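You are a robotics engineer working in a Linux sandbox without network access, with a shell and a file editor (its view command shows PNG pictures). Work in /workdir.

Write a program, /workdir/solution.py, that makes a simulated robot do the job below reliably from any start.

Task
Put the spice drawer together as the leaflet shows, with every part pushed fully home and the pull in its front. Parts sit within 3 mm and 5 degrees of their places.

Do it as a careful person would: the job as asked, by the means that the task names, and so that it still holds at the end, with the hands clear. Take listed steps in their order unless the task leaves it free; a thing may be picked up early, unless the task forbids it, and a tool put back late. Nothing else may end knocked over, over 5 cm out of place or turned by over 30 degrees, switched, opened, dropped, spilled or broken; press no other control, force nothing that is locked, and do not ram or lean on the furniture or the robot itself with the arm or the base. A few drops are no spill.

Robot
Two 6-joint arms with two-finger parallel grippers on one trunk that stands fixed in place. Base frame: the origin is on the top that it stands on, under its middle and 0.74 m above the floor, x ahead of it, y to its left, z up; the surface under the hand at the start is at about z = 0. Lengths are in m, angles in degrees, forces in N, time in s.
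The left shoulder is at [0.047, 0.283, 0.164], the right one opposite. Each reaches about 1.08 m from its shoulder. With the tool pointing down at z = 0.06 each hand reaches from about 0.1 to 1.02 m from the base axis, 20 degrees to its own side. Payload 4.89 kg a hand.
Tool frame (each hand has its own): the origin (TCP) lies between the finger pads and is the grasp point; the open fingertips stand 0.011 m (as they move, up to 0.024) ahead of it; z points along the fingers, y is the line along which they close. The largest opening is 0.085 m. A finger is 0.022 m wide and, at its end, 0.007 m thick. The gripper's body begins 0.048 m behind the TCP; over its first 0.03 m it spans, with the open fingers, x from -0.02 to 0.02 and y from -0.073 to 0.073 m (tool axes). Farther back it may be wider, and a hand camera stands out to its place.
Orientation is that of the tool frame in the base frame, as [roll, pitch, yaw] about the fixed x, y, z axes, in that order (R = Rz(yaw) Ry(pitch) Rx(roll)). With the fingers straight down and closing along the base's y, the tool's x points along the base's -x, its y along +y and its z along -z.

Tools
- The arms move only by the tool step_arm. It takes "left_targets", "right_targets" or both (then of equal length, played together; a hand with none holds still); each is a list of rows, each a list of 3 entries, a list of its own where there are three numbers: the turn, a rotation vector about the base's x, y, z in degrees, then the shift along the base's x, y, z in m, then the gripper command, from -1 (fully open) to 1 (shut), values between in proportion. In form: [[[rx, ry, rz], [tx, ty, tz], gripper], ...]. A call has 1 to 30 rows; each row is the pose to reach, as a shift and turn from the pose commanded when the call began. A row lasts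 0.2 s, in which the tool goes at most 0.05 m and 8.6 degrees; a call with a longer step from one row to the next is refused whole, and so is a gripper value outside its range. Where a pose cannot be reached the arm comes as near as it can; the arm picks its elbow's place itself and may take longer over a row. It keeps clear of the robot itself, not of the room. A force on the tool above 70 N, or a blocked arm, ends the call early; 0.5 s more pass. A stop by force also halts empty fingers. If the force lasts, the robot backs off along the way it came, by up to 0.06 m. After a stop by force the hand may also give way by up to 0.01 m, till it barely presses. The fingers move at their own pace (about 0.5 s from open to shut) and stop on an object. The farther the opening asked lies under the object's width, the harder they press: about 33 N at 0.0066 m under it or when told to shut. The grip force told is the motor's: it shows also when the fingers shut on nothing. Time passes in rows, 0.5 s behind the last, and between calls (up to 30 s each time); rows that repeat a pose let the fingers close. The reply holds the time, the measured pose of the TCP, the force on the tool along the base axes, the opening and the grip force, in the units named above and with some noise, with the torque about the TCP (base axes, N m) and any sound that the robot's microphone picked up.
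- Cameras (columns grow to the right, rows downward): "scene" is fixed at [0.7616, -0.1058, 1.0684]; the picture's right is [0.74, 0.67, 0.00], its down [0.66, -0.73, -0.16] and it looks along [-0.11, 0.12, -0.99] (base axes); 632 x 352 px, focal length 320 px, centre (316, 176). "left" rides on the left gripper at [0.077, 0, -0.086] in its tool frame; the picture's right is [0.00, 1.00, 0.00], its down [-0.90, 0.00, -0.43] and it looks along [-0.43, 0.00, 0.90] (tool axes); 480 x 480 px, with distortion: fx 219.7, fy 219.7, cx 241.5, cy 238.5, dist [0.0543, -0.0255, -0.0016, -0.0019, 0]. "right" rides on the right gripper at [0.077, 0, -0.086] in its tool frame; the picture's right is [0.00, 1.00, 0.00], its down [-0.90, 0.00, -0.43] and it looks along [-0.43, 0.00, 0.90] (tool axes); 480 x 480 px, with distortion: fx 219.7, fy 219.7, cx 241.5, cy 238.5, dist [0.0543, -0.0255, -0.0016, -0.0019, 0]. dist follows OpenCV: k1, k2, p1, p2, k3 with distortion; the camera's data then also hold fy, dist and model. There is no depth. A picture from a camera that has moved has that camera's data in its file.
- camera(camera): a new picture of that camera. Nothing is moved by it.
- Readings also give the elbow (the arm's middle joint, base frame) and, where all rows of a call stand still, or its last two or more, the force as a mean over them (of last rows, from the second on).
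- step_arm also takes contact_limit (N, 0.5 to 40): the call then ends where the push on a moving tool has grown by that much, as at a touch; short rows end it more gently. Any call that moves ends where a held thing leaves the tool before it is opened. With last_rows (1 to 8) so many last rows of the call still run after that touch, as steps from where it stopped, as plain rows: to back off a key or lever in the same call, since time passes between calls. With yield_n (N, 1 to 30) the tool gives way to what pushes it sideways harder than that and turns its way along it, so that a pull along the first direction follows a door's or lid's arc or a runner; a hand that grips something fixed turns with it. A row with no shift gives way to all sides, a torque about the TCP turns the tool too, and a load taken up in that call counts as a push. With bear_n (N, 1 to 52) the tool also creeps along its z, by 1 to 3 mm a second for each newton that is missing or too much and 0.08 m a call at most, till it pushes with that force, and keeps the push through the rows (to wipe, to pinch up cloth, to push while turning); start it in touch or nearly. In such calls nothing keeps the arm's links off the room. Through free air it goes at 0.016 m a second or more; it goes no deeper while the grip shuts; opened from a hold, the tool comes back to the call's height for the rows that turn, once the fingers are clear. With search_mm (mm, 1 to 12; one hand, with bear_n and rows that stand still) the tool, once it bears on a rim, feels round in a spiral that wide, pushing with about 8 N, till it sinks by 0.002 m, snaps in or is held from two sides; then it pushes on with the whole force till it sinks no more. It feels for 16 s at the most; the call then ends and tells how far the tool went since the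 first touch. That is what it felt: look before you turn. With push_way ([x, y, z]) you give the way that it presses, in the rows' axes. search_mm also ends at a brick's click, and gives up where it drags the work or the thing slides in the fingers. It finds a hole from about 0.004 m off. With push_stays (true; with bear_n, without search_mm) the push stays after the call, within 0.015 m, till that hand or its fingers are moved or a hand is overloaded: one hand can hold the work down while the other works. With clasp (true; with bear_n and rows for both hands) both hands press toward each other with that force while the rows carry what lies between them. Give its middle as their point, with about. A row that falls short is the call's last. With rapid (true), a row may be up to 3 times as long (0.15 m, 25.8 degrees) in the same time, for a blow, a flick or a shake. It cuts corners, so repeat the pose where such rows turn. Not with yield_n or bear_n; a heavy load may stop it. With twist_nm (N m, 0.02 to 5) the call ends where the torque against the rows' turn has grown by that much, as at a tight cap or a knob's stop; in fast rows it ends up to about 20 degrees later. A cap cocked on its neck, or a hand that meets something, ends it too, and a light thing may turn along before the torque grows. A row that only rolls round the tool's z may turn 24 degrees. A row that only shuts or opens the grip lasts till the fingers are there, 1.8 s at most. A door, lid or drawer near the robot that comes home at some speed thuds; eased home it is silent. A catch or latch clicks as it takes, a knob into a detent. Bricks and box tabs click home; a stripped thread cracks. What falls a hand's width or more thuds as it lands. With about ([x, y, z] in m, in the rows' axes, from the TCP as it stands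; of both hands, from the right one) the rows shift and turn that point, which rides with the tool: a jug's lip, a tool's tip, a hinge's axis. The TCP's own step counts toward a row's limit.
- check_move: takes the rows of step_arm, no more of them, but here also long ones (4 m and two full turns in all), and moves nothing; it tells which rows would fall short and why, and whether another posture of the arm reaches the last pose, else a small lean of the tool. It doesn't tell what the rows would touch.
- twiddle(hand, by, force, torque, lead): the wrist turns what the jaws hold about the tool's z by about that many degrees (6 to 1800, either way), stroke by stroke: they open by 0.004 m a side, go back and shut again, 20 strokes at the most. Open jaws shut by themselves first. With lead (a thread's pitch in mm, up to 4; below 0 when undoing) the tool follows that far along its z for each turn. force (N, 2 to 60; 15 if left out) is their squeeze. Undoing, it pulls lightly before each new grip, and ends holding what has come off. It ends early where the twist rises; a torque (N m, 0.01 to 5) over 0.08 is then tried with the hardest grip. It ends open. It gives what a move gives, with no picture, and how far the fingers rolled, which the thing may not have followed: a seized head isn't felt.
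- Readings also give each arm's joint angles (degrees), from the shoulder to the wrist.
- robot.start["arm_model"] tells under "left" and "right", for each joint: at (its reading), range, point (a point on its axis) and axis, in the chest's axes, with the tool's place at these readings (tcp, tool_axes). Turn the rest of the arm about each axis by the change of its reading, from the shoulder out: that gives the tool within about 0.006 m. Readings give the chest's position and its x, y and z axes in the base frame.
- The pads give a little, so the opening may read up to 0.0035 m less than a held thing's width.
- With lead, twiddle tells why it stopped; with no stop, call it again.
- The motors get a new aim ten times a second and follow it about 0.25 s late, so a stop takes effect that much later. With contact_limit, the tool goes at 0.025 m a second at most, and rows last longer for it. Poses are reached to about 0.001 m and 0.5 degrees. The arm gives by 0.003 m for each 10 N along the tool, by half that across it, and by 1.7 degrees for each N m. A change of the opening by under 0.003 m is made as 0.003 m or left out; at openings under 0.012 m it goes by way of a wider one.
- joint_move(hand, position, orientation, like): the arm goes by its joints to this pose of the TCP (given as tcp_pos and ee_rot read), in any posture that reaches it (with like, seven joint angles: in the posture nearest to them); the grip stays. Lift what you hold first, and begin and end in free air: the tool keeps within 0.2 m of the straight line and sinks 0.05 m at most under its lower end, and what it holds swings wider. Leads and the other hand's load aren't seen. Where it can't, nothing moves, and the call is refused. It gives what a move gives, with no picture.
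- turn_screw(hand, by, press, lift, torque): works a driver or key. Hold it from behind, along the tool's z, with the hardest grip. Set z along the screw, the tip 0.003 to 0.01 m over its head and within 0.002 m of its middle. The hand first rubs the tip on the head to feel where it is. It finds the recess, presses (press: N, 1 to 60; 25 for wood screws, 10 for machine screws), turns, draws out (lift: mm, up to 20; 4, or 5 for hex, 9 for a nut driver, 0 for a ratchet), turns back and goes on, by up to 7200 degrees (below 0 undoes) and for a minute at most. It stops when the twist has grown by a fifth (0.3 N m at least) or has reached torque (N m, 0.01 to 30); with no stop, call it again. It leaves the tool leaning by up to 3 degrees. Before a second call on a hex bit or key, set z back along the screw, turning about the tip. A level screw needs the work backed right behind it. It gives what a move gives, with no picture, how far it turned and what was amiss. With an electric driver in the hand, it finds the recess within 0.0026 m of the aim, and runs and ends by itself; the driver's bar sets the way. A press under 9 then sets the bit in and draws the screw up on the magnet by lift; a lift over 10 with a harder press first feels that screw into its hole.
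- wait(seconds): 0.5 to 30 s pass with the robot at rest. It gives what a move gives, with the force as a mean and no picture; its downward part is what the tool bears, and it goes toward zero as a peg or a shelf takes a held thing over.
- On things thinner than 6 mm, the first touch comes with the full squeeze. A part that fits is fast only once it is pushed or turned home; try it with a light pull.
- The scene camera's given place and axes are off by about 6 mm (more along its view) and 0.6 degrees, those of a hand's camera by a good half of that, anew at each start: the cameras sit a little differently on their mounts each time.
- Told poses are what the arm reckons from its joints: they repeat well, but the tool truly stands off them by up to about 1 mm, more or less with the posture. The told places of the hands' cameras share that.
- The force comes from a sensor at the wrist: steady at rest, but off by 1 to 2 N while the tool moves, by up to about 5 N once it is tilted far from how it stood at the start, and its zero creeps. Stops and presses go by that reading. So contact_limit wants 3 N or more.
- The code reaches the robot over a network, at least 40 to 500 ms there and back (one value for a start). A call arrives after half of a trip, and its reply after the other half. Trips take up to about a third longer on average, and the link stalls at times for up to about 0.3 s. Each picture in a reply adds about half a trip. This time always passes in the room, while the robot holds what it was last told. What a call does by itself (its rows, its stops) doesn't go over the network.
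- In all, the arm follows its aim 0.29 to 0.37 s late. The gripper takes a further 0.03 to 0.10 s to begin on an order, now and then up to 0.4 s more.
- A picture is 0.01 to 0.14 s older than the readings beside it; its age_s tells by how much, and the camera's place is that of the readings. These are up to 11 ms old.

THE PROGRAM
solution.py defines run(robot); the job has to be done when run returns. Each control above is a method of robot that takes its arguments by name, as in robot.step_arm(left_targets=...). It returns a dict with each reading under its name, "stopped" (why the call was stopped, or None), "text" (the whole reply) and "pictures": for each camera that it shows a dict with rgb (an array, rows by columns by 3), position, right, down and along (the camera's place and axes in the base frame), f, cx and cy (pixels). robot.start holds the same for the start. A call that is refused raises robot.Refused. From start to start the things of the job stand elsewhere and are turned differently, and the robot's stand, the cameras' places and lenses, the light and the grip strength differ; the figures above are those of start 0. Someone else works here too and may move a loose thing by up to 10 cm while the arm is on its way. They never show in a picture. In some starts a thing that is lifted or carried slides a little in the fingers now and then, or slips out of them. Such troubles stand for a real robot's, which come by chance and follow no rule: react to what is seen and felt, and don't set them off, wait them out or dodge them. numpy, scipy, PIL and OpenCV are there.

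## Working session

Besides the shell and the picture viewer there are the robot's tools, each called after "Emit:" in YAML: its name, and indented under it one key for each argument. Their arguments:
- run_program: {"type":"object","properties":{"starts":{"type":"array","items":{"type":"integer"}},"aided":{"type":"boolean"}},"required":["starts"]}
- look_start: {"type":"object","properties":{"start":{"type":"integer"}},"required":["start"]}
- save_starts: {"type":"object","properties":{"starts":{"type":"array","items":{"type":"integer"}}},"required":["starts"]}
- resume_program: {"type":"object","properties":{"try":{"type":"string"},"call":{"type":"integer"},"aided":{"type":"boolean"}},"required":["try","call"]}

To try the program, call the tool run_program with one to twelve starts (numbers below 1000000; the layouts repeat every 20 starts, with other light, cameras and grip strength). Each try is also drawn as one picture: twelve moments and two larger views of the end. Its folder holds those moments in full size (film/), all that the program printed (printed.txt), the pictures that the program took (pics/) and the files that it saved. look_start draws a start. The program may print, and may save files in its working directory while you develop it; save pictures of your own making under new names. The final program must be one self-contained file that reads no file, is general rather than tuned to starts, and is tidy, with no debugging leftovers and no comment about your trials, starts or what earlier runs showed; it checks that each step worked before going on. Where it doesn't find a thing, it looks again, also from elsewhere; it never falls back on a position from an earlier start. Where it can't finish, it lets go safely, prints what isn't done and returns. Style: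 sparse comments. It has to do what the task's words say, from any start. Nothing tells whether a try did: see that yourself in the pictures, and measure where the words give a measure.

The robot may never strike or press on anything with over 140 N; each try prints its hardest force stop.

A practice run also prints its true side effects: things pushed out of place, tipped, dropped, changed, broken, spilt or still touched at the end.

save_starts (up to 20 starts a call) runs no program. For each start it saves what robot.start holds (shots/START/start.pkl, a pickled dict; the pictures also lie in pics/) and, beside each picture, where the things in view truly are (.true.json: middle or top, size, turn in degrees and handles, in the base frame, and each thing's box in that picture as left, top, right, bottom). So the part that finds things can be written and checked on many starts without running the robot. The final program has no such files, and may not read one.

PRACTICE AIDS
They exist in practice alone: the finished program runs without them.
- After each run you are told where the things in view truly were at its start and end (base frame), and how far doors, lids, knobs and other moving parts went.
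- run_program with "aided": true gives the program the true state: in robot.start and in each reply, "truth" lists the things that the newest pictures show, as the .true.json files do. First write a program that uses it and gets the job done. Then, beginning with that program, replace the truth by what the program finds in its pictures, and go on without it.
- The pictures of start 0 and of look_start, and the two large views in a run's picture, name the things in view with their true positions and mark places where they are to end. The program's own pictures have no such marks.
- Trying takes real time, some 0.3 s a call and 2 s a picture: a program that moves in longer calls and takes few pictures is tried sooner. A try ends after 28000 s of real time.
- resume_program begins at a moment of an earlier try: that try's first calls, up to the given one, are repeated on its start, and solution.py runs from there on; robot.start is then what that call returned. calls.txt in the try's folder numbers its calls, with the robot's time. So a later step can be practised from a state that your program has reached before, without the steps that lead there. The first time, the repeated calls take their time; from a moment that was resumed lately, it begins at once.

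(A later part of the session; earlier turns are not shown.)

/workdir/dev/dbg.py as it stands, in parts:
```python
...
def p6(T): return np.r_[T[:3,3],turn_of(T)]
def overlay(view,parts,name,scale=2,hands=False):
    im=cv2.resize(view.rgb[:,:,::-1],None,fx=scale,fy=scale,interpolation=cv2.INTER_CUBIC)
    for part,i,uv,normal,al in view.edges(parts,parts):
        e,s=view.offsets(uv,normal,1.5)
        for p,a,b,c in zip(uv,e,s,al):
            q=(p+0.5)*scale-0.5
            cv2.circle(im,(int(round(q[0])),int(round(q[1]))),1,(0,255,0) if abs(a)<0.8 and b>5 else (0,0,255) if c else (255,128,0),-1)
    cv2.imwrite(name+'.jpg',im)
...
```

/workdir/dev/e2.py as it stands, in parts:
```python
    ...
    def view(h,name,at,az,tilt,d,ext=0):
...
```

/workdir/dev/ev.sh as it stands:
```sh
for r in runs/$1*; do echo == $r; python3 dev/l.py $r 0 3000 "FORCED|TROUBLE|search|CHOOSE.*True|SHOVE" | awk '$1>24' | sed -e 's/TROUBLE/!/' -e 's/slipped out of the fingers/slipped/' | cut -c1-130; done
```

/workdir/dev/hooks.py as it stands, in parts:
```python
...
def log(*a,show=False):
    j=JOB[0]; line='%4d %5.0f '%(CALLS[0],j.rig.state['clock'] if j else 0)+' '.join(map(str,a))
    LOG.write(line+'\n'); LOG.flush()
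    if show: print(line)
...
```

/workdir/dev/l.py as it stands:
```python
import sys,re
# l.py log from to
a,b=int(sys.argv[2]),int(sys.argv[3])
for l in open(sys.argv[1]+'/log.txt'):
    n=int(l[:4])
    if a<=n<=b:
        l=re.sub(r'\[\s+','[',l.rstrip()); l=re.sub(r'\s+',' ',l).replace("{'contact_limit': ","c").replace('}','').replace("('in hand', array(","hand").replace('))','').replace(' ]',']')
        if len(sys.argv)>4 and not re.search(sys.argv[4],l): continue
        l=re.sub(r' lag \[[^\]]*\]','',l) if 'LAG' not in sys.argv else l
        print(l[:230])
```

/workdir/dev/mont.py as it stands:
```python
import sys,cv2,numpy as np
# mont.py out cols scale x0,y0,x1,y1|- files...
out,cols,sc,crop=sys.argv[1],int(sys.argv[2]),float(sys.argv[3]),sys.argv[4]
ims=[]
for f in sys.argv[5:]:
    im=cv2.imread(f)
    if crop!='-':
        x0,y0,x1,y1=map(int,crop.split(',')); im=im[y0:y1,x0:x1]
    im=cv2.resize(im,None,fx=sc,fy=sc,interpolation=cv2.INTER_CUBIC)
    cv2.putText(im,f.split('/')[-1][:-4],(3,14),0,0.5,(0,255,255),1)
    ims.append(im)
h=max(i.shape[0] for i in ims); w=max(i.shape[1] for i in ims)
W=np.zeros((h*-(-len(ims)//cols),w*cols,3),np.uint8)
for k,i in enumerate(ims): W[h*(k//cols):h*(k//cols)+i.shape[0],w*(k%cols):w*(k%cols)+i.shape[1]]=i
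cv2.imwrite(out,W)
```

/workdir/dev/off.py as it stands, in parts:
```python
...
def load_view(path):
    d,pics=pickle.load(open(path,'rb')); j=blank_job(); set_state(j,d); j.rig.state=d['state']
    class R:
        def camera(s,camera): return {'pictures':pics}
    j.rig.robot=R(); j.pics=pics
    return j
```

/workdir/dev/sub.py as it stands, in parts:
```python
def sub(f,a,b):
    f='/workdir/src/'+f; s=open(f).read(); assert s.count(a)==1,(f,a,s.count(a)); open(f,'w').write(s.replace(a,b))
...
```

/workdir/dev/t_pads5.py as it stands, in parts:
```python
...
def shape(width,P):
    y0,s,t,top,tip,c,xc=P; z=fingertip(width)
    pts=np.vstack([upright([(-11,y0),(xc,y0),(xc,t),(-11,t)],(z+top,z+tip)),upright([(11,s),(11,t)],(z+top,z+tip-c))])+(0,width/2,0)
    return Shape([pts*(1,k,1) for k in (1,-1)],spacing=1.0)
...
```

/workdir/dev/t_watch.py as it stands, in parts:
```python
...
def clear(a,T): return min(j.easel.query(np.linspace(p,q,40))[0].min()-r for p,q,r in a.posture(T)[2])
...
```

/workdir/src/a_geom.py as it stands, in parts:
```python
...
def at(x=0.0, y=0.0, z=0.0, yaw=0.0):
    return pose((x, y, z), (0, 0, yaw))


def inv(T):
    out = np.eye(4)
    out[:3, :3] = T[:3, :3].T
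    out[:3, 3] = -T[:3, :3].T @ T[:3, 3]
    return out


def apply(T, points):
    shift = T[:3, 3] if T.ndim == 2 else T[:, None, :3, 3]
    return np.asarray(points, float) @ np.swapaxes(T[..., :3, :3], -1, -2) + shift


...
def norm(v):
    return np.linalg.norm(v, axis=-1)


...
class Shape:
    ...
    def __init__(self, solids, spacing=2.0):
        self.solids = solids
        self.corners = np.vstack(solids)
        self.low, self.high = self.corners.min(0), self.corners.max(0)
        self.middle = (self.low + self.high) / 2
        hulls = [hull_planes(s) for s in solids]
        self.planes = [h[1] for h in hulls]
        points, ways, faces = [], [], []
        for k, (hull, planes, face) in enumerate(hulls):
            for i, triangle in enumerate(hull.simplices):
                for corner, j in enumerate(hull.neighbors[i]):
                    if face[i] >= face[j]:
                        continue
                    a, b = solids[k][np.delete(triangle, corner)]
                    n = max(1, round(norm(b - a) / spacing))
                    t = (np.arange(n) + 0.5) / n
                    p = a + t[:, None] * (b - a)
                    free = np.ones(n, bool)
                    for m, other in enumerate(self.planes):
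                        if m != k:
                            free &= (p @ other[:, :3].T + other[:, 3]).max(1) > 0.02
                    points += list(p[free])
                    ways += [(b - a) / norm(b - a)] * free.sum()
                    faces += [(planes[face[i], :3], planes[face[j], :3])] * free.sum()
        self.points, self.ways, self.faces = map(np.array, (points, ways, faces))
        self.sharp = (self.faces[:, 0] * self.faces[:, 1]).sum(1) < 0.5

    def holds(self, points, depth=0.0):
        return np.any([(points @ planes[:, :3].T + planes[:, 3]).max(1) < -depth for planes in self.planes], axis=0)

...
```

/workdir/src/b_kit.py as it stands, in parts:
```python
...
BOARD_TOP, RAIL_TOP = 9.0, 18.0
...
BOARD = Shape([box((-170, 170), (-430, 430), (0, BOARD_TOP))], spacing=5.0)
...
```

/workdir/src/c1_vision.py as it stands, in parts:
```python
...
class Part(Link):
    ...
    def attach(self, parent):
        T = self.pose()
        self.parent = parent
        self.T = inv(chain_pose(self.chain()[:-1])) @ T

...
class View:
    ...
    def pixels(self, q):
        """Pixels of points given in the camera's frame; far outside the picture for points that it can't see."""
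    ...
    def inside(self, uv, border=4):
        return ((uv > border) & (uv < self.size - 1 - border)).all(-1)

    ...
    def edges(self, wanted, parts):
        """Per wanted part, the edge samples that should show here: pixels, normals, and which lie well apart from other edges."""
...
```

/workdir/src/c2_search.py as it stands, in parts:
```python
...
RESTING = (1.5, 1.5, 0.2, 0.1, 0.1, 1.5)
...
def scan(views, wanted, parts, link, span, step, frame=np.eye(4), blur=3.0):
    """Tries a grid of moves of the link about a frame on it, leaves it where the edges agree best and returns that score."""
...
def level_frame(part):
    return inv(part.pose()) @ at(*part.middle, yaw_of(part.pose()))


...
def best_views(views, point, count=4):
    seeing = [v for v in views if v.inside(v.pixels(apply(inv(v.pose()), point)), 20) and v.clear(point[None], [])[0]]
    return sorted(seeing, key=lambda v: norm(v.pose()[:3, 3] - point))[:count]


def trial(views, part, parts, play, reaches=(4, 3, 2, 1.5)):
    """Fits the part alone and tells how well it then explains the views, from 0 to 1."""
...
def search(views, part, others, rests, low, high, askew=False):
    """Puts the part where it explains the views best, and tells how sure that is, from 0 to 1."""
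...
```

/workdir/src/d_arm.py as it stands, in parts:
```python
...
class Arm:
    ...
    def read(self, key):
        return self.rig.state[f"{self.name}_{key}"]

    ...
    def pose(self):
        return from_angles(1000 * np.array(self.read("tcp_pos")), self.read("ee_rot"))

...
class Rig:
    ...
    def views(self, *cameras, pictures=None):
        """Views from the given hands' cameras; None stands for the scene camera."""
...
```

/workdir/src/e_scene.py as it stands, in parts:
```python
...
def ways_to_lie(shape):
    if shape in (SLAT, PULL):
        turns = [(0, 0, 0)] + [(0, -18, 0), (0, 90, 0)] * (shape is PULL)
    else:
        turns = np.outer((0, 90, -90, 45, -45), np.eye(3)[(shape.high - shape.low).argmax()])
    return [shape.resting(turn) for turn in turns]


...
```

```bash
cd /workdir; bash dev/ev.sh 042; cat dev/off.py dev/sub.py; cat dev/t_look.py; ls runs/042_start112 | grep pkl | tr '\n' ' ' | cut -c1-1500
```

```text
== runs/042_start106
 30 105 FORCED DROP right side row 4 7 roll 1 [373.33 70.67 150. -68.4 166.5 -0.]
 31 109 ! the right side slipped
 49 153 search right side 0.85 [53.89 123.07 14.28 89.87 5.08 5.21] mid [348.32 41.03 14.04]
 49 153 CHOOSE right side left [-157. 15.77 26. 90. -0. -0.] 52.0 24 True strain 0
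 89 274 FORCED DROP left side row 4 7 roll -1 [503. -58.33 150. -68.88 166.3 -0.]
 90 278 ! the left side slipped
 108 323 search left side 0.79 [58.58 -89.3 14.44 90.18 7.98 4.59] mid [504.04 -106.4 17.]
 113 367 CHOOSE left side right [-107. 14.87 26. -0. 127.28 -127.28] 52.0 24 True strain 0
 116 376 ! the left side is no longer where it was
 134 422 search left side 0.77 [125.45 -74.82 14.96 90.35 6.05 6.15] mid [540.64 -48.76 14.24]
 139 467 CHOOSE left side right [-132. 15.88 26. -0. 127.28 -127.28] 52.0 24 True strain 0
 156 504 ! the right arm can't reach where it should
 159 508 ! the right arm can't reach where it should
 162 512 ! the right arm can't reach where it should
 165 515 ! the right arm can't reach where it should
 168 519 ! the right arm can't reach where it should
 171 523 ! the right arm can't reach where it should
 171 523 ! the right arm can't reach where it should
 175 527 ! the right arm can't reach where it should
 178 531 ! the right arm can't reach where it should
 181 535 ! the right arm can't reach where it should
 184 538 ! the right arm can't reach where it should
 187 542 ! the right arm can't reach where it should
 190 546 ! the right arm can't reach where it should
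 193 550 ! the right arm can't reach where it should
 196 553 ! the right arm can't reach where it should
 196 553 ! the right arm can't reach where it should
== runs/042_start112
 29 90 FORCED DROP right side row 4 7 roll 1 [515. 136.33 150. 0. 180. -0.]
 30 94 ! the right side slipped
 48 138 search right side 0.85 [54.24 125.99 13.71 89.91 4.91 4.86] mid [475.44 136.18 14.02]
 48 138 CHOOSE right side left [-107. 15.77 26. -0. 127.28 -127.28] 52.0 24 True strain 0
 88 254 FORCED DROP left side row 4 7 roll 0 [514. -47. 150. -0. 180. 0.]
 89 257 ! the left side slipped
 107 301 search left side 0.90 [56.63 -113.13 8.93 -0.11 0.03 1.69] mid [474.36 -70.51 35.09]
 140 405 FORCED DROP first slat row 4 11 roll 0 [393. -178.5 150. 124.51 129.49 -0.54]
 141 408 ! the first slat slipped
 159 451 search first slat 0.81 [-102.56 -253.37 18.27 -8.09 -5.24 2.87] mid [397.72 -207.85 21.15]
 167 488 ! the first slat is no longer where it was
 185 533 search first slat 0.82 [-7.22 -304.36 8.91 0.03 0.07 178.] mid [493.29 -259.33 11.84]
 190 553 SHOVE first slat
 195 573 ! the first slat lay so that it could not be taken
 217 623 search first slat 0.81 [174.33 -130.35 60.76 -0.06 -0.02 -0.19] mid [674.98 -85.54 63.89]
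 225 656 ! the first slat is no longer where it was
 243 700 search first slat 0.79 [-5.88 -328.39 8.93 0.03 0.09 178.4] mid [494.61 -283.37 11.84]
 248 745 SHOVE first slat
 253 767 ! the first slat lay so that it could not be taken
 275 817 search first slat 0.60 [-8.05 -327.35 8.95 -0.05 0.02 0.53] mid [492.43 -282.32 11.85]
 280 839 SHOVE first slat
 285 858 ! the first slat lay so that it could not be taken
 307 908 search first slat 0.78 [-131.7 -240.72 16.56 7.56 -12.55 -179.07] mid [368.62 -195.18 19.45]
 354 1045 FORCED DROP second slat row 5 13 roll 0 [451.4 -174. 150. 128.06 125.84 -0.39]
 355 1048 ! the second slat slipped
 373 1092 search second slat 0.80 [169.41 -136.69 67.15 0.99 1.94 0.77] mid [670.16 -91.93 70.27]
 381 1127 ! the second slat is no longer where it was
 399 1172 search second slat 0.76 [-42.66 -254.98 16.57 -10.13 -0.19 -5.68] mid [457.9 -209.41 19.48]
 437 1287 ! the second slat does not go into the grooves
 460 1343 search second slat 0.83 [-131.53 -0.06 12.3 0.22 -4.69 1.78] mid [369.03 45.07 15.41]
 478 1413 ! the drawer is not as it was
 479 1418 ! the second slat slipped
 504 1472 search front 0.85 [25.09 0.96 8.77 -0.02 0.02 0.57] mid [525.89 45.94 38.]
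 504 1472 search second slat 0.61 [-161.2 6.92 34.61 -2.87 -12.22 0.19] mid [338.97 52.22 37.65]
 512 1527 ! the second slat is no longer where it was
 530 1571 search second slat 0.73 [82.08 -304.59 8.88 -0.05 0.03 2.31] mid [582.58 -259.65 11.84]
 535 1612 SHOVE second slat
 540 1631 ! the second slat lay so that it could not be taken
 562 1680 search second slat 0.59 [-28.39 9.03 19.68 -8.47 14.06 -2.79] mid [473.15 54.47 22.73]
 562 1680 search third slat 0.62 [-165.59 -15.77 29.47 3.7 -11.28 -5.06] mid [334.6 29.23 32.5]
 567 1724 SHOVE second slat
 572 1745 ! the second slat lay so that it could not be taken
 572 1745 ! the second slat lay so that it could not be taken
import glob,pickle,json,time,sys
for f in sorted(glob.glob('/workdir/src/*.py')): exec(compile(open(f).read(),f,'exec'))
exec(open('/workdir/dev/dbg.py').read())
def start_of(n): return pickle.load(open(f'/workdir/shots/{n}/start.pkl','rb'))
def truth_of(n):
    out={}
    for f in glob.glob(f'/workdir/shots/{n}/pics/*.true.json'):
        for t in json.load(open(f))['things']: out[t['name']]=t
    return out
def load_view(path):
    d,pics=pickle.load(open(path,'rb')); j=blank_job(); set_state(j,d); j.rig.state=d['state']
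    class R:
        def camera(s,camera): return {'pictures':pics}
    j.rig.robot=R(); j.pics=pics
    return j
def sub(f,a,b):
    f='/workdir/src/'+f; s=open(f).read(); assert s.count(a)==1,(f,a,s.count(a)); open(f,'w').write(s.replace(a,b))
def between(f,a,b,new):
    f='/workdir/src/'+f; s=open(f).read(); assert s.count(a)==1,(f,a); i=s.index(a); k=s.index(b,i+1); open(f,'w').write(s[:i]+new+s[k:])
exec(open('/workdir/dev/off.py').read())
_r=Bench.refine
def refine(j,views,wanted,*a):
    met=_r(j,views,wanted,*a); j.met,j.vs=met,views; return met
Bench.refine=refine
for f in sys.argv[1:]:
    f,*name=f.split(':'); j=load_view('runs/'+f+'.pkl'); t=time.time()
    part=[p for p in j.parts if name and p.name.startswith(name[0])]
    try:
        if len(j.pics)==1:
            arm=[a for a in j.arms if a.name in j.pics][0]; j.look_at_loose(arm,part[0]); print(p6(inv(j.board.T)@part[0].T))
        else: j.look_at_drawer(*([part[0],eval(name[1])] if part else []))
    except Trouble as e: print(e)
    print(f,'%.1fs'%(time.time()-t),' | '.join('%s %.2f/%d'%(p.name[:7],*q) for p,q in j.met.items()))
    for a in j.arms:
        if a.held: print('  hand',p6(a.held.T@a.held.grasp))
    for v in j.vs: overlay(v,j.known,'v/%s_%s'%(f.split('/')[1],v.arm.name))
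s023.pkl s030.pkl s081.pkl s089.pkl s133.pkl s141.pkl s167.pkl s195.pkl s225.pkl s253.pkl s285.pkl s343.pkl s355.pkl s381.pkl s437.pkl s478.pkl s479.pkl s512.pkl s540.pkl s572.pkl v001.pkl v002.pkl v003.pkl v004.pkl v005.pkl v006.pkl v007.pkl v008.pkl v009.pkl v010.pkl v011.pkl v012.pkl v013.pkl v014.pkl v015.pkl v016.pkl v017.pkl v018.pkl v019.pkl v020.pkl v021.pkl v022.pkl v023.pkl v024.pkl v025.pkl v026.pkl v027.pkl v028.pkl v029.pkl v030.pkl v031.pkl v032.pkl v033.pkl v034.pkl v035.pkl v036.pkl v037.pkl v038.pkl v039.pkl v040.pkl v041.pkl v042.pkl v043.pkl v044.pkl v045.pkl v046.pkl v047.pkl v048.pkl v049.pkl v050.pkl v051.pkl v052.pkl v053.pkl v054.pkl v055.pkl v056.pkl v057.pkl v058.pkl v059.pkl v060.pkl v061.pkl v062.pkl v063.pkl v064.pkl v065.pkl v066.pkl v067.pkl v068.pkl v069.pkl v070.pkl v071.pkl v072.pkl v073.pkl v074.pkl v075.pkl v076.pkl v077.pkl v078.pkl v079.pkl v080.pkl v081.pkl v082.pkl v083.pkl v084.pkl v085.pkl v086.pkl v087.pkl v088.pkl v089.pkl v090.pkl v091.pkl v092.pkl v093.pkl v094.pkl v095.pkl v096.pkl v097.pkl v098.pkl v099.pkl v100.pkl v101.pkl v102.pkl v103.pkl v104.pkl v105.pkl v106.pkl v107.pkl v108.pkl v109.pkl v110.pkl v111.pkl v112.pkl v113.pkl v114.pkl v115.pkl v116.pkl v117.pkl v118.pkl v119.pkl v120.pkl v121.pkl v122.pkl v123.pkl v124.pkl v125.pkl v126.pkl v127.pkl v128.pkl v129.pkl v130.pkl v131.pkl v132.pkl v133.pkl v134.pkl v135.pkl v136.pkl v137.pkl v138.pkl v139.pkl v140.pkl v141.pkl v142.pkl v143.pkl v144.pkl v145.pkl v146.pkl v147.p
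```

```bash
cd /workdir; cat dev/t_bench.py; python3 dev/l.py runs/042_start112 140 400 "TRUE|search|TROUBLE" | cut -c1-150
```

```text
exec(open('/workdir/dev/off.py').read())
import re
from multiprocessing import Pool
def cases():
    out=[]
    for r in sorted(glob.glob('runs/03[2-5]_start*')):
        fresh=False
        for l in open(r+'/log.txt'):
            if 'INSTALL' in l: fresh=True; name=l.split('INSTALL ')[1][:5]
            m=re.search(r' look (\d+) ',l)
            if m: n=int(m.group(1))
            if 'in hand' in l and fresh and r+'' in SEATS: fresh=False; out.append((r+'/v%03d.pkl'%n,name))
    return out
_r=Bench.refine
def refine(j,views,wanted,*a):
    met=_r(j,views,wanted,*a); j.met,j.vs=met,views; return met
Bench.refine=refine
SEATS=pickle.load(open('dev/seats.pkl','rb'))
def one(c):
    j=load_view(c[0])
    old={a:a.seat.T for a in j.arms}
    for a in j.arms: a.seat.T=SEATS[c[0][:-9]][a.name]
    pass; a=[a for a in j.arms if a.held][0]; p=a.held; T0=p.T=a.seat.T@inv(old[a])@p.T
    try: j.look_at_drawer()
    except Trouble: pass
    return c,p6(p.T@inv(T0)),p6(inv(j.front.T@p.home)@p.pose()),j.met[p][0],[p6(inv(v.tools[v.arm].anchor)@v.tools[v.arm].T) for v in j.vs]
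if __name__=='__main__':
    exec(sys.argv[2]); C=[c for c in cases() if re.search(sys.argv[3] if len(sys.argv)>3 else '.',c[1])]
    with Pool(2) as P: R=P.map(one,C)
    pickle.dump(R,open('v/bench_%s.pkl'%sys.argv[1],'wb'))
    print('links rms',np.sqrt((np.array([r[4] for r in R])**2).mean((0,1))),'max',np.abs([r[4] for r in R]).max((0,1)))
    for name in ('right','left ','back','long','short','first','secon','third','pull'):
        q=[r for r in R if r[0][1].startswith(name)]
        if not q: continue
        d=np.array([r[1] for r in q]); med=np.median(d,0); ok=np.abs(d-med).max(1)<4
        print(name,len(q),'med',med,'sd',d[ok].std(0),'score %.2f'%np.mean([r[3] for r in q]),[(r[0][0][9:-4],r[1][[0,2,4]].round(1).tolist()) for r in q if np.abs(r[1]-med)[[0,2,4]].max()>1.5])
 140 404 TRUE cedar bottom slat [404. -255. 37.] yaw 93.0 tilt 0
 141 405 TRUE cedar bottom slat [397. -207. 20.] yaw 93.0 tilt 8
 141 408 TROUBLE the first slat slipped out of the fingers
 159 451 search first slat 0.81 [-102.56 -253.37 18.27 -8.09 -5.24 2.87] mid [397.72 -207.85 21.15]
 166 484 TRUE cedar bottom slat [369. -195. 19.] yaw 90.0 tilt 7
 167 488 TROUBLE the first slat is no longer where it was
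 185 533 search first slat 0.82 [-7.22 -304.36 8.91 0.03 0.07 178.] mid [493.29 -259.33 11.84]
 195 570 TRUE cedar bottom slat [492. -275. 24.] yaw 88.0 tilt 9
 195 573 TROUBLE the first slat lay so that it could not be taken
 217 623 search first slat 0.81 [174.33 -130.35 60.76 -0.06 -0.02 -0.19] mid [674.98 -85.54 63.89]
 225 656 TROUBLE the first slat is no longer where it was
 243 700 search first slat 0.79 [-5.88 -328.39 8.93 0.03 0.09 178.4] mid [494.61 -283.37 11.84]
 253 764 TRUE cedar bottom slat [489. -289. 23.] yaw 89.0 tilt 11
 253 767 TROUBLE the first slat lay so that it could not be taken
 275 817 search first slat 0.60 [-8.05 -327.35 8.95 -0.05 0.02 0.53] mid [492.43 -282.32 11.85]
 285 858 TROUBLE the first slat lay so that it could not be taken
 307 908 search first slat 0.78 [-131.7 -240.72 16.56 7.56 -12.55 -179.07] mid [368.62 -195.18 19.45]
 319 962 TRUE cedar bottom slat [368. -195. 35.] yaw 90.0 tilt 7
 320 963 TRUE cedar bottom slat [354. 47. 135.] yaw 89.0 tilt 2
 320 963 TRUE cedar bottom slat [575. -255. 21.] yaw 92.0 tilt 0
 321 966 TRUE cedar bottom slat [353. 47. 21.] yaw 89.0 tilt 2
 330 990 TRUE cedar bottom slat [359. 47. 17.] yaw 87.0 tilt 0
 331 994 TRUE cedar bottom slat [404. 47. 17.] yaw 89.0 tilt 0
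 337 1006 TRUE cedar bottom slat [422. 47. 17.] yaw 89.0 tilt 0
 338 1009 TRUE cedar bottom slat [455. 46. 17.] yaw 88.0 tilt 0
 339 1012 TRUE cedar bottom slat [490. 45. 17.] yaw 88.0 tilt 0
 339 1012 TRUE cedar bottom slat [490. -292. 21.] yaw 89.0 tilt 0
 340 1015 TRUE cedar bottom slat [537. 44. 17.] yaw 89.0 tilt 0
 340 1015 TRUE walnut drawer front [570. 44. 38.] yaw 89.0 tilt 0
 354 1044 TRUE cedar bottom slat [490. -292. 36.] yaw 89.0 tilt 0
 354 1044 TRUE cedar bottom slat [575. -255. 21.] yaw 92.0 tilt 0
 355 1045 TRUE cedar bottom slat [457. -208. 20.] yaw 84.0 tilt 8
 355 1048 TROUBLE the second slat slipped out of the fingers
 373 1092 search second slat 0.80 [169.41 -136.69 67.15 0.99 1.94 0.77] mid [670.16 -91.93 70.27]
 381 1127 TROUBLE the second slat is no longer where it was
 399 1172 search second slat 0.76 [-42.66 -254.98 16.57 -10.13 -0.19 -5.68] mid [457.9 -209.41 19.48]
```

```bash
cd /workdir; cat > dev/seekcases.py <<'EOF'
exec(open('/workdir/dev/off.py').read())
import re,os
NAMES={'right side':'right drawer side','left side':'left drawer side','front':'front','back':'back','long divider':'long','short divider':'short','pull':'pull'}
def seek_cases(pattern):
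    """(run, call, part, view numbers, logged result)"""
    out=[]
    for r in sorted(glob.glob('/workdir/runs/'+pattern)):
        if not os.path.exists(r+'/log.txt'): continue
        vs=sorted(glob.glob(r+'/v[0-9]*.pkl')); clocks=None
        for l in open(r+'/log.txt'):
            m=re.match(r'\s*(\d+)\s+(\d+) search (.*?) (\d\.\d\d) .*mid \[(.*)\]',l)
            if m and int(m.group(1))>26:
                if clocks is None: clocks=[(lambda d:(d[0]['state']['clock'],len(d[1])))(pickle.load(open(v,'rb'))) for v in vs]
                t=int(m.group(2)); last=max(i for i,c in enumerate(clocks) if c[0]<=t+0.6)
                first=last
                while first>0 and clocks[first-1][1]==1 and clocks[first][0]-clocks[first-1][0]<16 and last-first<7: first-=1
                out.append((r,int(m.group(1)),m.group(3),vs[first:last+1],float(m.group(4)),np.array(m.group(5).split(),float)))
    return out
def load_seek(case):
    j=load_view(case[3][-1]); views=[]
    for f in case[3]:
        d,pics=pickle.load(open(f,'rb')); j.rig.state=d['state']; name=list(pics)[0]
        views+=j.rig.views([a for a in j.arms if a.name==name][0],pictures=pics)
    return j,views,[p for p in j.parts if p.name==case[2]][0]
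if __name__=='__main__':
    C=seek_cases('03[3-9]_*')+seek_cases('04*')
    pickle.dump(C,open('/workdir/dev/seekcases.pkl','wb'))
    for i,c in enumerate(C): print(i,c[0][14:],c[1],c[2],len(c[3]),c[4],c[5])
EOF
python3 dev/seekcases.py
```

```text
0 033_start74 267 short divider 8 0.93 [598.92 309.31  11.72]
1 035_start72 52 right side 8 0.88 [473.   232.74  16.44]
2 036_start72 53 right side 8 0.85 [472.93 232.74  16.83]
3 037_start72 53 right side 8 0.63 [ 672.99 -104.99   27.42]
4 037_start72 73 right side 8 0.54 [ 674.57 -193.71   27.21]
5 037_start72 91 right side 8 0.83 [ 500.53 -142.79   80.14]
6 038_start87 213 long divider 8 0.87 [511.69 254.15  26.78]
7 038_start87 269 short divider 8 0.88 [560.12 335.98  26.83]
8 039_start100 49 right side 8 0.91 [523.12 180.6   34.93]
9 039_start100 96 left side 8 0.89 [524.2  -90.55  35.06]
10 039_start100 148 first slat 8 0.87 [ 519.32 -213.67   20.6 ]
11 039_start101 49 right side 8 0.91 [523.75 175.05  35.04]
12 039_start101 96 left side 8 0.84 [522.45 -86.78  35.07]
13 039_start101 148 first slat 8 0.83 [457.57 -72.92  15.1 ]
14 039_start101 231 front 8 0.88 [576.54  45.81  37.95]
15 040_start102 49 right side 8 0.9 [525.44 116.9   34.86]
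16 040_start102 96 left side 8 0.88 [ 524.19 -112.72   14.01]
17 040_start102 159 first slat 8 0.76 [ 494.53 -188.1    15.52]
18 040_start102 220 second slat 8 0.78 [ 627.94 -305.77   19.57]
19 040_start102 286 third slat 8 0.82 [540.87  -8.7    2.85]
20 040_start102 312 third slat 8 0.78 [ 432.54 -178.47   14.49]
21 040_start102 343 third slat 8 0.87 [413.34 -58.2   11.84]
22 040_start102 403 back 8 0.92 [450.75 163.16  34.75]
23 040_start102 453 long divider 8 0.84 [526.71 195.05  11.98]
24 040_start102 575 short divider 8 0.91 [565.51 103.44  11.74]
25 040_start103 49 right side 8 0.93 [522.76 164.73  34.98]
26 040_start103 96 left side 8 0.89 [523.05 -70.1   35.07]
27 040_start103 159 first slat 8 0.81 [414.77 -27.44  11.91]
28 040_start103 224 second slat 8 0.87 [404.99  44.79  11.86]
29 040_start103 283 third slat 8 0.82 [429.04 -89.21  11.89]
30 040_start103 342 back 8 0.91 [438.97 116.3   34.83]
31 040_start103 392 long divider 8 0.94 [511.05 153.68  11.85]
32 040_start103 427 long divider 8 0.93 [512.6  141.96  11.83]
33 041_start102 606 short divider 8 0.94 [586.77 111.68  11.72]
34 042_start106 49 right side 8 0.85 [348.32  41.03  14.04]
35 042_start106 108 left side 8 0.79 [ 504.04 -106.4    17.  ]
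36 042_start106 134 left side 8 0.77 [540.64 -48.76  14.24]
37 042_start112 48 right side 8 0.85 [475.44 136.18  14.02]
38 042_start112 107 left side 8 0.9 [474.36 -70.51  35.09]
39 042_start112 159 first slat 8 0.81 [ 397.72 -207.85   21.15]
40 042_start112 185 first slat 8 0.82 [ 493.29 -259.33   11.84]
41 042_start112 217 first slat 8 0.81 [674.98 -85.54  63.89]
42 042_start112 243 first slat 8 0.79 [ 494.61 -283.37   11.84]
43 042_start112 275 first slat 8 0.6 [ 492.43 -282.32   11.85]
44 042_start112 307 first slat 8 0.78 [ 368.62 -195.18   19.45]
45 042_start112 373 second slat 8 0.8 [670.16 -91.93  70.27]
46 042_start112 399 second slat 8 0.76 [ 457.9  -209.41   19.48]
47 042_start112 460 second slat 8 0.83 [369.03  45.07  15.41]
48 042_start112 504 front 8 0.85 [525.89  45.94  38.  ]
49 042_start112 504 second slat 8 0.61 [338.97  52.22  37.65]
50 042_start112 530 second slat 8 0.73 [ 582.58 -259.65   11.84]
51 042_start112 562 second slat 8 0.59 [473.15  54.47  22.73]
52 042_start112 562 third slat 8 0.62 [334.6   29.23  32.5 ]
```

```bash
cd /workdir; cat > dev/t_seek.py <<'EOF'
exec(open('/workdir/dev/seekcases.py').read().split("if __name__")[0])
C=pickle.load(open('/workdir/dev/seekcases.pkl','rb'))
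def one(i):
    j,views,part=load_seek(C[i]); part.known=False; part.attach(None)
    corners = apply(j.board.T, BOARD.corners)[:, :2]
    for p in j.loose:
        near = best_views(views, p.middle)
        if p.known and near:
            scan(near, [p], j.known, p, (6, 6, 0, 0, 0, 4), (3, 2), level_frame(p)); p.known = trial(near, p, j.known, RESTING) > 0.55
    t=time.time()
    others = [o for o in j.known + [j.board] if o.parent is not part]
    rests = [at(z=z) @ rest for z in (BOARD_TOP, RAIL_TOP + 2, 0, 61) for rest in ways_to_lie(part.shape)]
    s=search(views, part, others, rests, corners.min(0) - 100, corners.max(0) + 100, askew=True)
    print(i,part.name,'%.2f'%s,part.middle,p6(part.T)[3:],'%.0fs'%(time.time()-t))
    near=best_views(views,part.middle); ims=[]
    for v in near:
        overlay(v,j.known+[part],'/tmp/ov',3); im=cv2.imread('/tmp/ov.jpg'); c=(3*v.pixels(apply(inv(v.pose()),part.middle))).astype(int)
        im=cv2.copyMakeBorder(im,240,240,240,240,0); ims.append(im[c[1]:c[1]+480,c[0]:c[0]+480])
        print('   ',[(len(e[1]),e[4].sum()) for e in v.edges([part],others+[part])])
    cv2.imwrite('/workdir/v/seek%d.jpg'%i,np.hstack(ims))
for i in map(int,sys.argv[1:]): one(i)
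EOF
python3 dev/t_seek.py 40 41 && python3 dev/mont.py v/m.jpg 1 0.8 - v/seek40.jpg v/seek41.jpg
```

```text
40 first slat 0.82 [ 493.29 -259.33   11.84] [ -0.     0.   177.95] 7s
    [(58, np.int64(58))]
    [(36, np.int64(34))]
    [(96, np.int64(88))]
41 first slat 0.81 [674.98 -85.54  63.89] [-0.01 -0.04 -0.24] 9s
    [(175, np.int64(131))]
```

View /workdir/v/m.jpg

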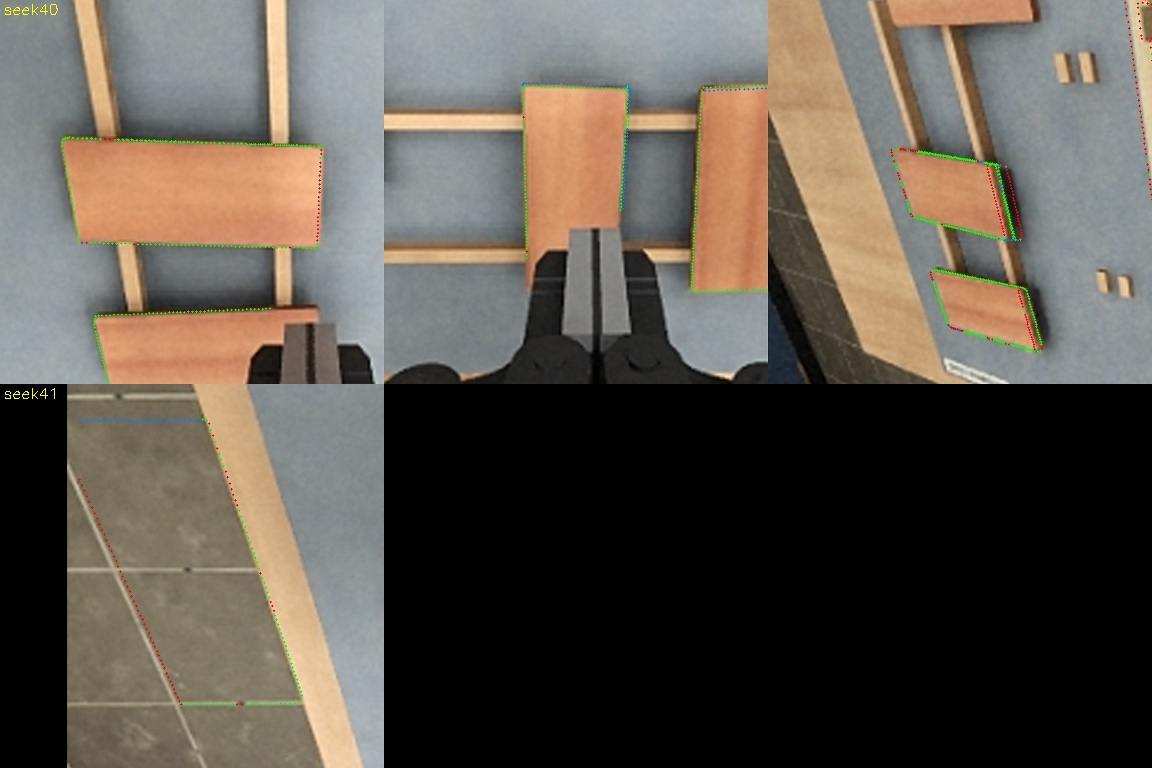

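```bash
cd /workdir; cat > /tmp/p.py <<'EOF'
exec(open('/workdir/dev/sub.py').read())
sub('a_geom.py',"""        self.sharp = (self""","""        self.skin = np.vstack([np.einsum("nk,tkd->tnd", SPOTS, s[h[0].simplices[large_triangles(s[h[0].simplices])]]).reshape(-1, 3) for s, h in zip(solids, hulls)])
        self.sharp = (self""")
EOF
cat > dev/t_tint.py <<'EOF'
exec(open('/workdir/dev/seekcases.py').read().split("if __name__")[0])
C=pickle.load(open('/workdir/dev/seekcases.pkl','rb'))
def skin(shape):
    p=(shape.points[:,None]-2.5*shape.faces[:,::-1]).reshape(-1,3)[::3]
    return p[shape.holds(p,-0.1)]
def tints(view,part,parts):
    p=apply(part.pose(),skin(part.shape)); uv=view.pixels(apply(inv(view.pose()),p))
    ok=view.inside(uv); ok[ok]=view.clear(p[ok],parts)
    u,v=np.round(uv[ok]).astype(int).T
    return -np.diff(np.log(view.rgb[v,u]+10.0),axis=1)
for i in map(int,sys.argv[1:]):
    j,views,part=load_seek(C[i]); print(i,C[i][0][14:])
    for p in j.known+[j.board]:
        s=''
        for a in j.arms:
            t=np.vstack([tints(v,p,j.known+[j.board]) for v in views if v.arm is a])
            if len(t): m=np.median(t,0); s+=' %s n%5d q50/80 %.2f %.2f |'%(m,len(t),*np.percentile(norm(t-m),(50,80)))
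        print('  %-14s'%p.name,s)
EOF
python3 dev/t_tint.py 40 6 10 17 27
```

```text
40 042_start112
  front           [0.26 0.22] n  386 q50/80 0.07 0.15 | [0.22 0.17] n  280 q50/80 0.09 0.16 |
  right side      [0.09 0.21] n  372 q50/80 0.05 0.09 | [0.11 0.26] n  261 q50/80 0.07 0.18 |
  left side       [0.13 0.28] n  483 q50/80 0.06 0.11 | [0.08 0.19] n  334 q50/80 0.07 0.14 |
  second slat     [0.39 0.3 ] n   39 q50/80 0.12 0.28 | [0.3  0.24] n   76 q50/80 0.06 0.11 |
  third slat      [0.36 0.3 ] n   36 q50/80 0.12 0.31 | [0.32 0.28] n   72 q50/80 0.05 0.06 |
  back            [0.09 0.21] n  328 q50/80 0.07 0.11 | [0.09 0.2 ] n  133 q50/80 0.09 0.17 |
  long divider    [0.35 0.28] n  335 q50/80 0.07 0.21 | [0.29 0.24] n  136 q50/80 0.04 0.12 |
  short divider   [0.32 0.25] n  272 q50/80 0.07 0.19 | [0.32 0.25] n  108 q50/80 0.09 0.22 |
  pull            [0.38 0.49] n   34 q50/80 0.09 0.17 | [0.23 0.31] n   10 q50/80 0.16 0.22 |
  board           [-0.02  0.01] n  243 q50/80 0.03 0.07 | [-0.04 -0.01] n  212 q50/80 0.02 0.03 |
6 038_start87
  front           [0.22 0.18] n  233 q50/80 0.09 0.18 | [0.2  0.13] n  269 q50/80 0.12 0.26 |
  right side      [0.04 0.14] n  349 q50/80 0.05 0.08 | [0.25 0.32] n  160 q50/80 0.13 0.35 |
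  left side       [0.11 0.27] n  163 q50/80 0.10 0.18 | [0.06 0.14] n  350 q50/80 0.10 0.17 |
  first slat     
  second slat     [0.24 0.29] n    5 q50/80 0.04 0.06 | [0.41 0.28] n    2 q50/80 0.01 0.01 |
  third slat      [0.21 0.3 ] n    7 q50/80 0.04 0.04 |
  back            [0.04 0.15] n   96 q50/80 0.04 0.22 | [0.07 0.15] n   97 q50/80 0.17 0.22 |
  short divider   [0.26 0.2 ] n  230 q50/80 0.05 0.14 | [0.27 0.22] n  109 q50/80 0.14 0.23 |
  pull            [0.23 0.3 ] n   23 q50/80 0.05 0.08 | [0.16 0.21] n   10 q50/80 0.06 0.11 |
  board           [-0.07 -0.03] n  217 q50/80 0.03 0.05 | [-0.03 -0.01] n  227 q50/80 0.02 0.03 |
10 039_start100
  front           [0.2  0.21] n  293 q50/80 0.07 0.19 | [0.2  0.16] n  282 q50/80 0.09 0.17 |
  right side      [0.02 0.17] n  367 q50/80 0.04 0.12 | [0.09 0.24] n  259 q50/80 0.08 0.17 |
  left side       [0.06 0.27] n  263 q50/80 0.07 0.11 | [0.04 0.17] n  343 q50/80 0.09 0.16 |
  second slat     [0.28 0.25] n   38 q50/80 0.10 0.13 | [0.27 0.24] n   84 q50/80 0.07 0.29 |
  third slat      [0.27 0.26] n   39 q50/80 0.12 0.15 | [0.3  0.26] n   78 q50/80 0.07 0.12 |
  back            [0.03 0.19] n  352 q50/80 0.07 0.11 | [0.08 0.23] n  133 q50/80 0.08 0.19 |
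  long divider    [0.28 0.27] n  315 q50/80 0.07 0.18 | [0.28 0.25] n  137 q50/80 0.04 0.13 |
  short divider   [0.25 0.24] n  235 q50/80 0.06 0.16 | [0.28 0.26] n  109 q50/80 0.10 0.21 |
  pull            [0.22 0.37] n   23 q50/80 0.04 0.11 | [0.19 0.27] n   10 q50/80 0.13 0.23 |
  board           [-0.09 -0.01] n  227 q50/80 0.02 0.05 | [-0.05 -0.  ] n  213 q50/80 0.02 0.05 |
17 040_start102
  front           [0.22 0.16] n  278 q50/80 0.09 0.14 | [0.21 0.13] n  289 q50/80 0.09 0.17 |
  right side      [0.04 0.13] n  329 q50/80 0.04 0.09 | [0.11 0.24] n  259 q50/80 0.06 0.19 |
  left side       [0.09 0.21] n  346 q50/80 0.05 0.09 | [0.08 0.16] n  351 q50/80 0.05 0.13 |
  second slat     [0.34 0.23] n   37 q50/80 0.07 0.23 | [0.28 0.2 ] n   83 q50/80 0.05 0.29 |
  third slat      [0.31 0.23] n   39 q50/80 0.08 0.25 | [0.3  0.23] n   78 q50/80 0.07 0.18 |
  back            [0.05 0.13] n  336 q50/80 0.07 0.11 | [0.08 0.15] n  133 q50/80 0.09 0.12 |
  long divider    [0.29 0.21] n  288 q50/80 0.07 0.18 | [0.27 0.19] n  136 q50/80 0.05 0.16 |
  short divider   [0.26 0.17] n  271 q50/80 0.05 0.13 | [0.28 0.21] n  109 q50/80 0.11 0.23 |
  pull            [0.21 0.26] n   34 q50/80 0.04 0.10 | [0.19 0.21] n   10 q50/80 0.09 0.26 |
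  board           [-0.05 -0.05] n  222 q50/80 0.04 0.13 | [-0.05 -0.05] n  218 q50/80 0.02 0.04 |
27 040_start103
  front           [0.19 0.17] n  273 q50/80 0.08 0.15 | [0.14 0.08] n  295 q50/80 0.10 0.17 |
  right side      [0.01 0.13] n  354 q50/80 0.07 0.12 | [0.07 0.2 ] n  259 q50/80 0.07 0.18 |
  left side       [0.06 0.23] n  259 q50/80 0.05 0.11 | [0.01 0.09] n  341 q50/80 0.06 0.19 |
  second slat     [0.24 0.23] n   39 q50/80 0.11 0.17 | [0.25 0.18] n   79 q50/80 0.05 0.10 |
  third slat      [0.29 0.26] n   37 q50/80 0.09 0.16 | [0.23 0.16] n   83 q50/80 0.06 0.13 |
  back            [0.02 0.14] n  339 q50/80 0.08 0.14 | [0.04 0.11] n  133 q50/80 0.09 0.12 |
  long divider    [0.25 0.23] n  306 q50/80 0.08 0.18 | [0.2  0.13] n  137 q50/80 0.04 0.13 |
  short divider   [0.23 0.2 ] n  228 q50/80 0.09 0.18 | [0.22 0.15] n  109 q50/80 0.08 0.24 |
  pull            [0.27 0.35] n   23 q50/80 0.07 0.16 | [0.16 0.22] n   10 q50/80 0.11 0.16 |
  board           [-0.09 -0.04] n  215 q50/80 0.02 0.04 | [-0.08 -0.06] n  221 q50/80 0.03 0.05 |
```

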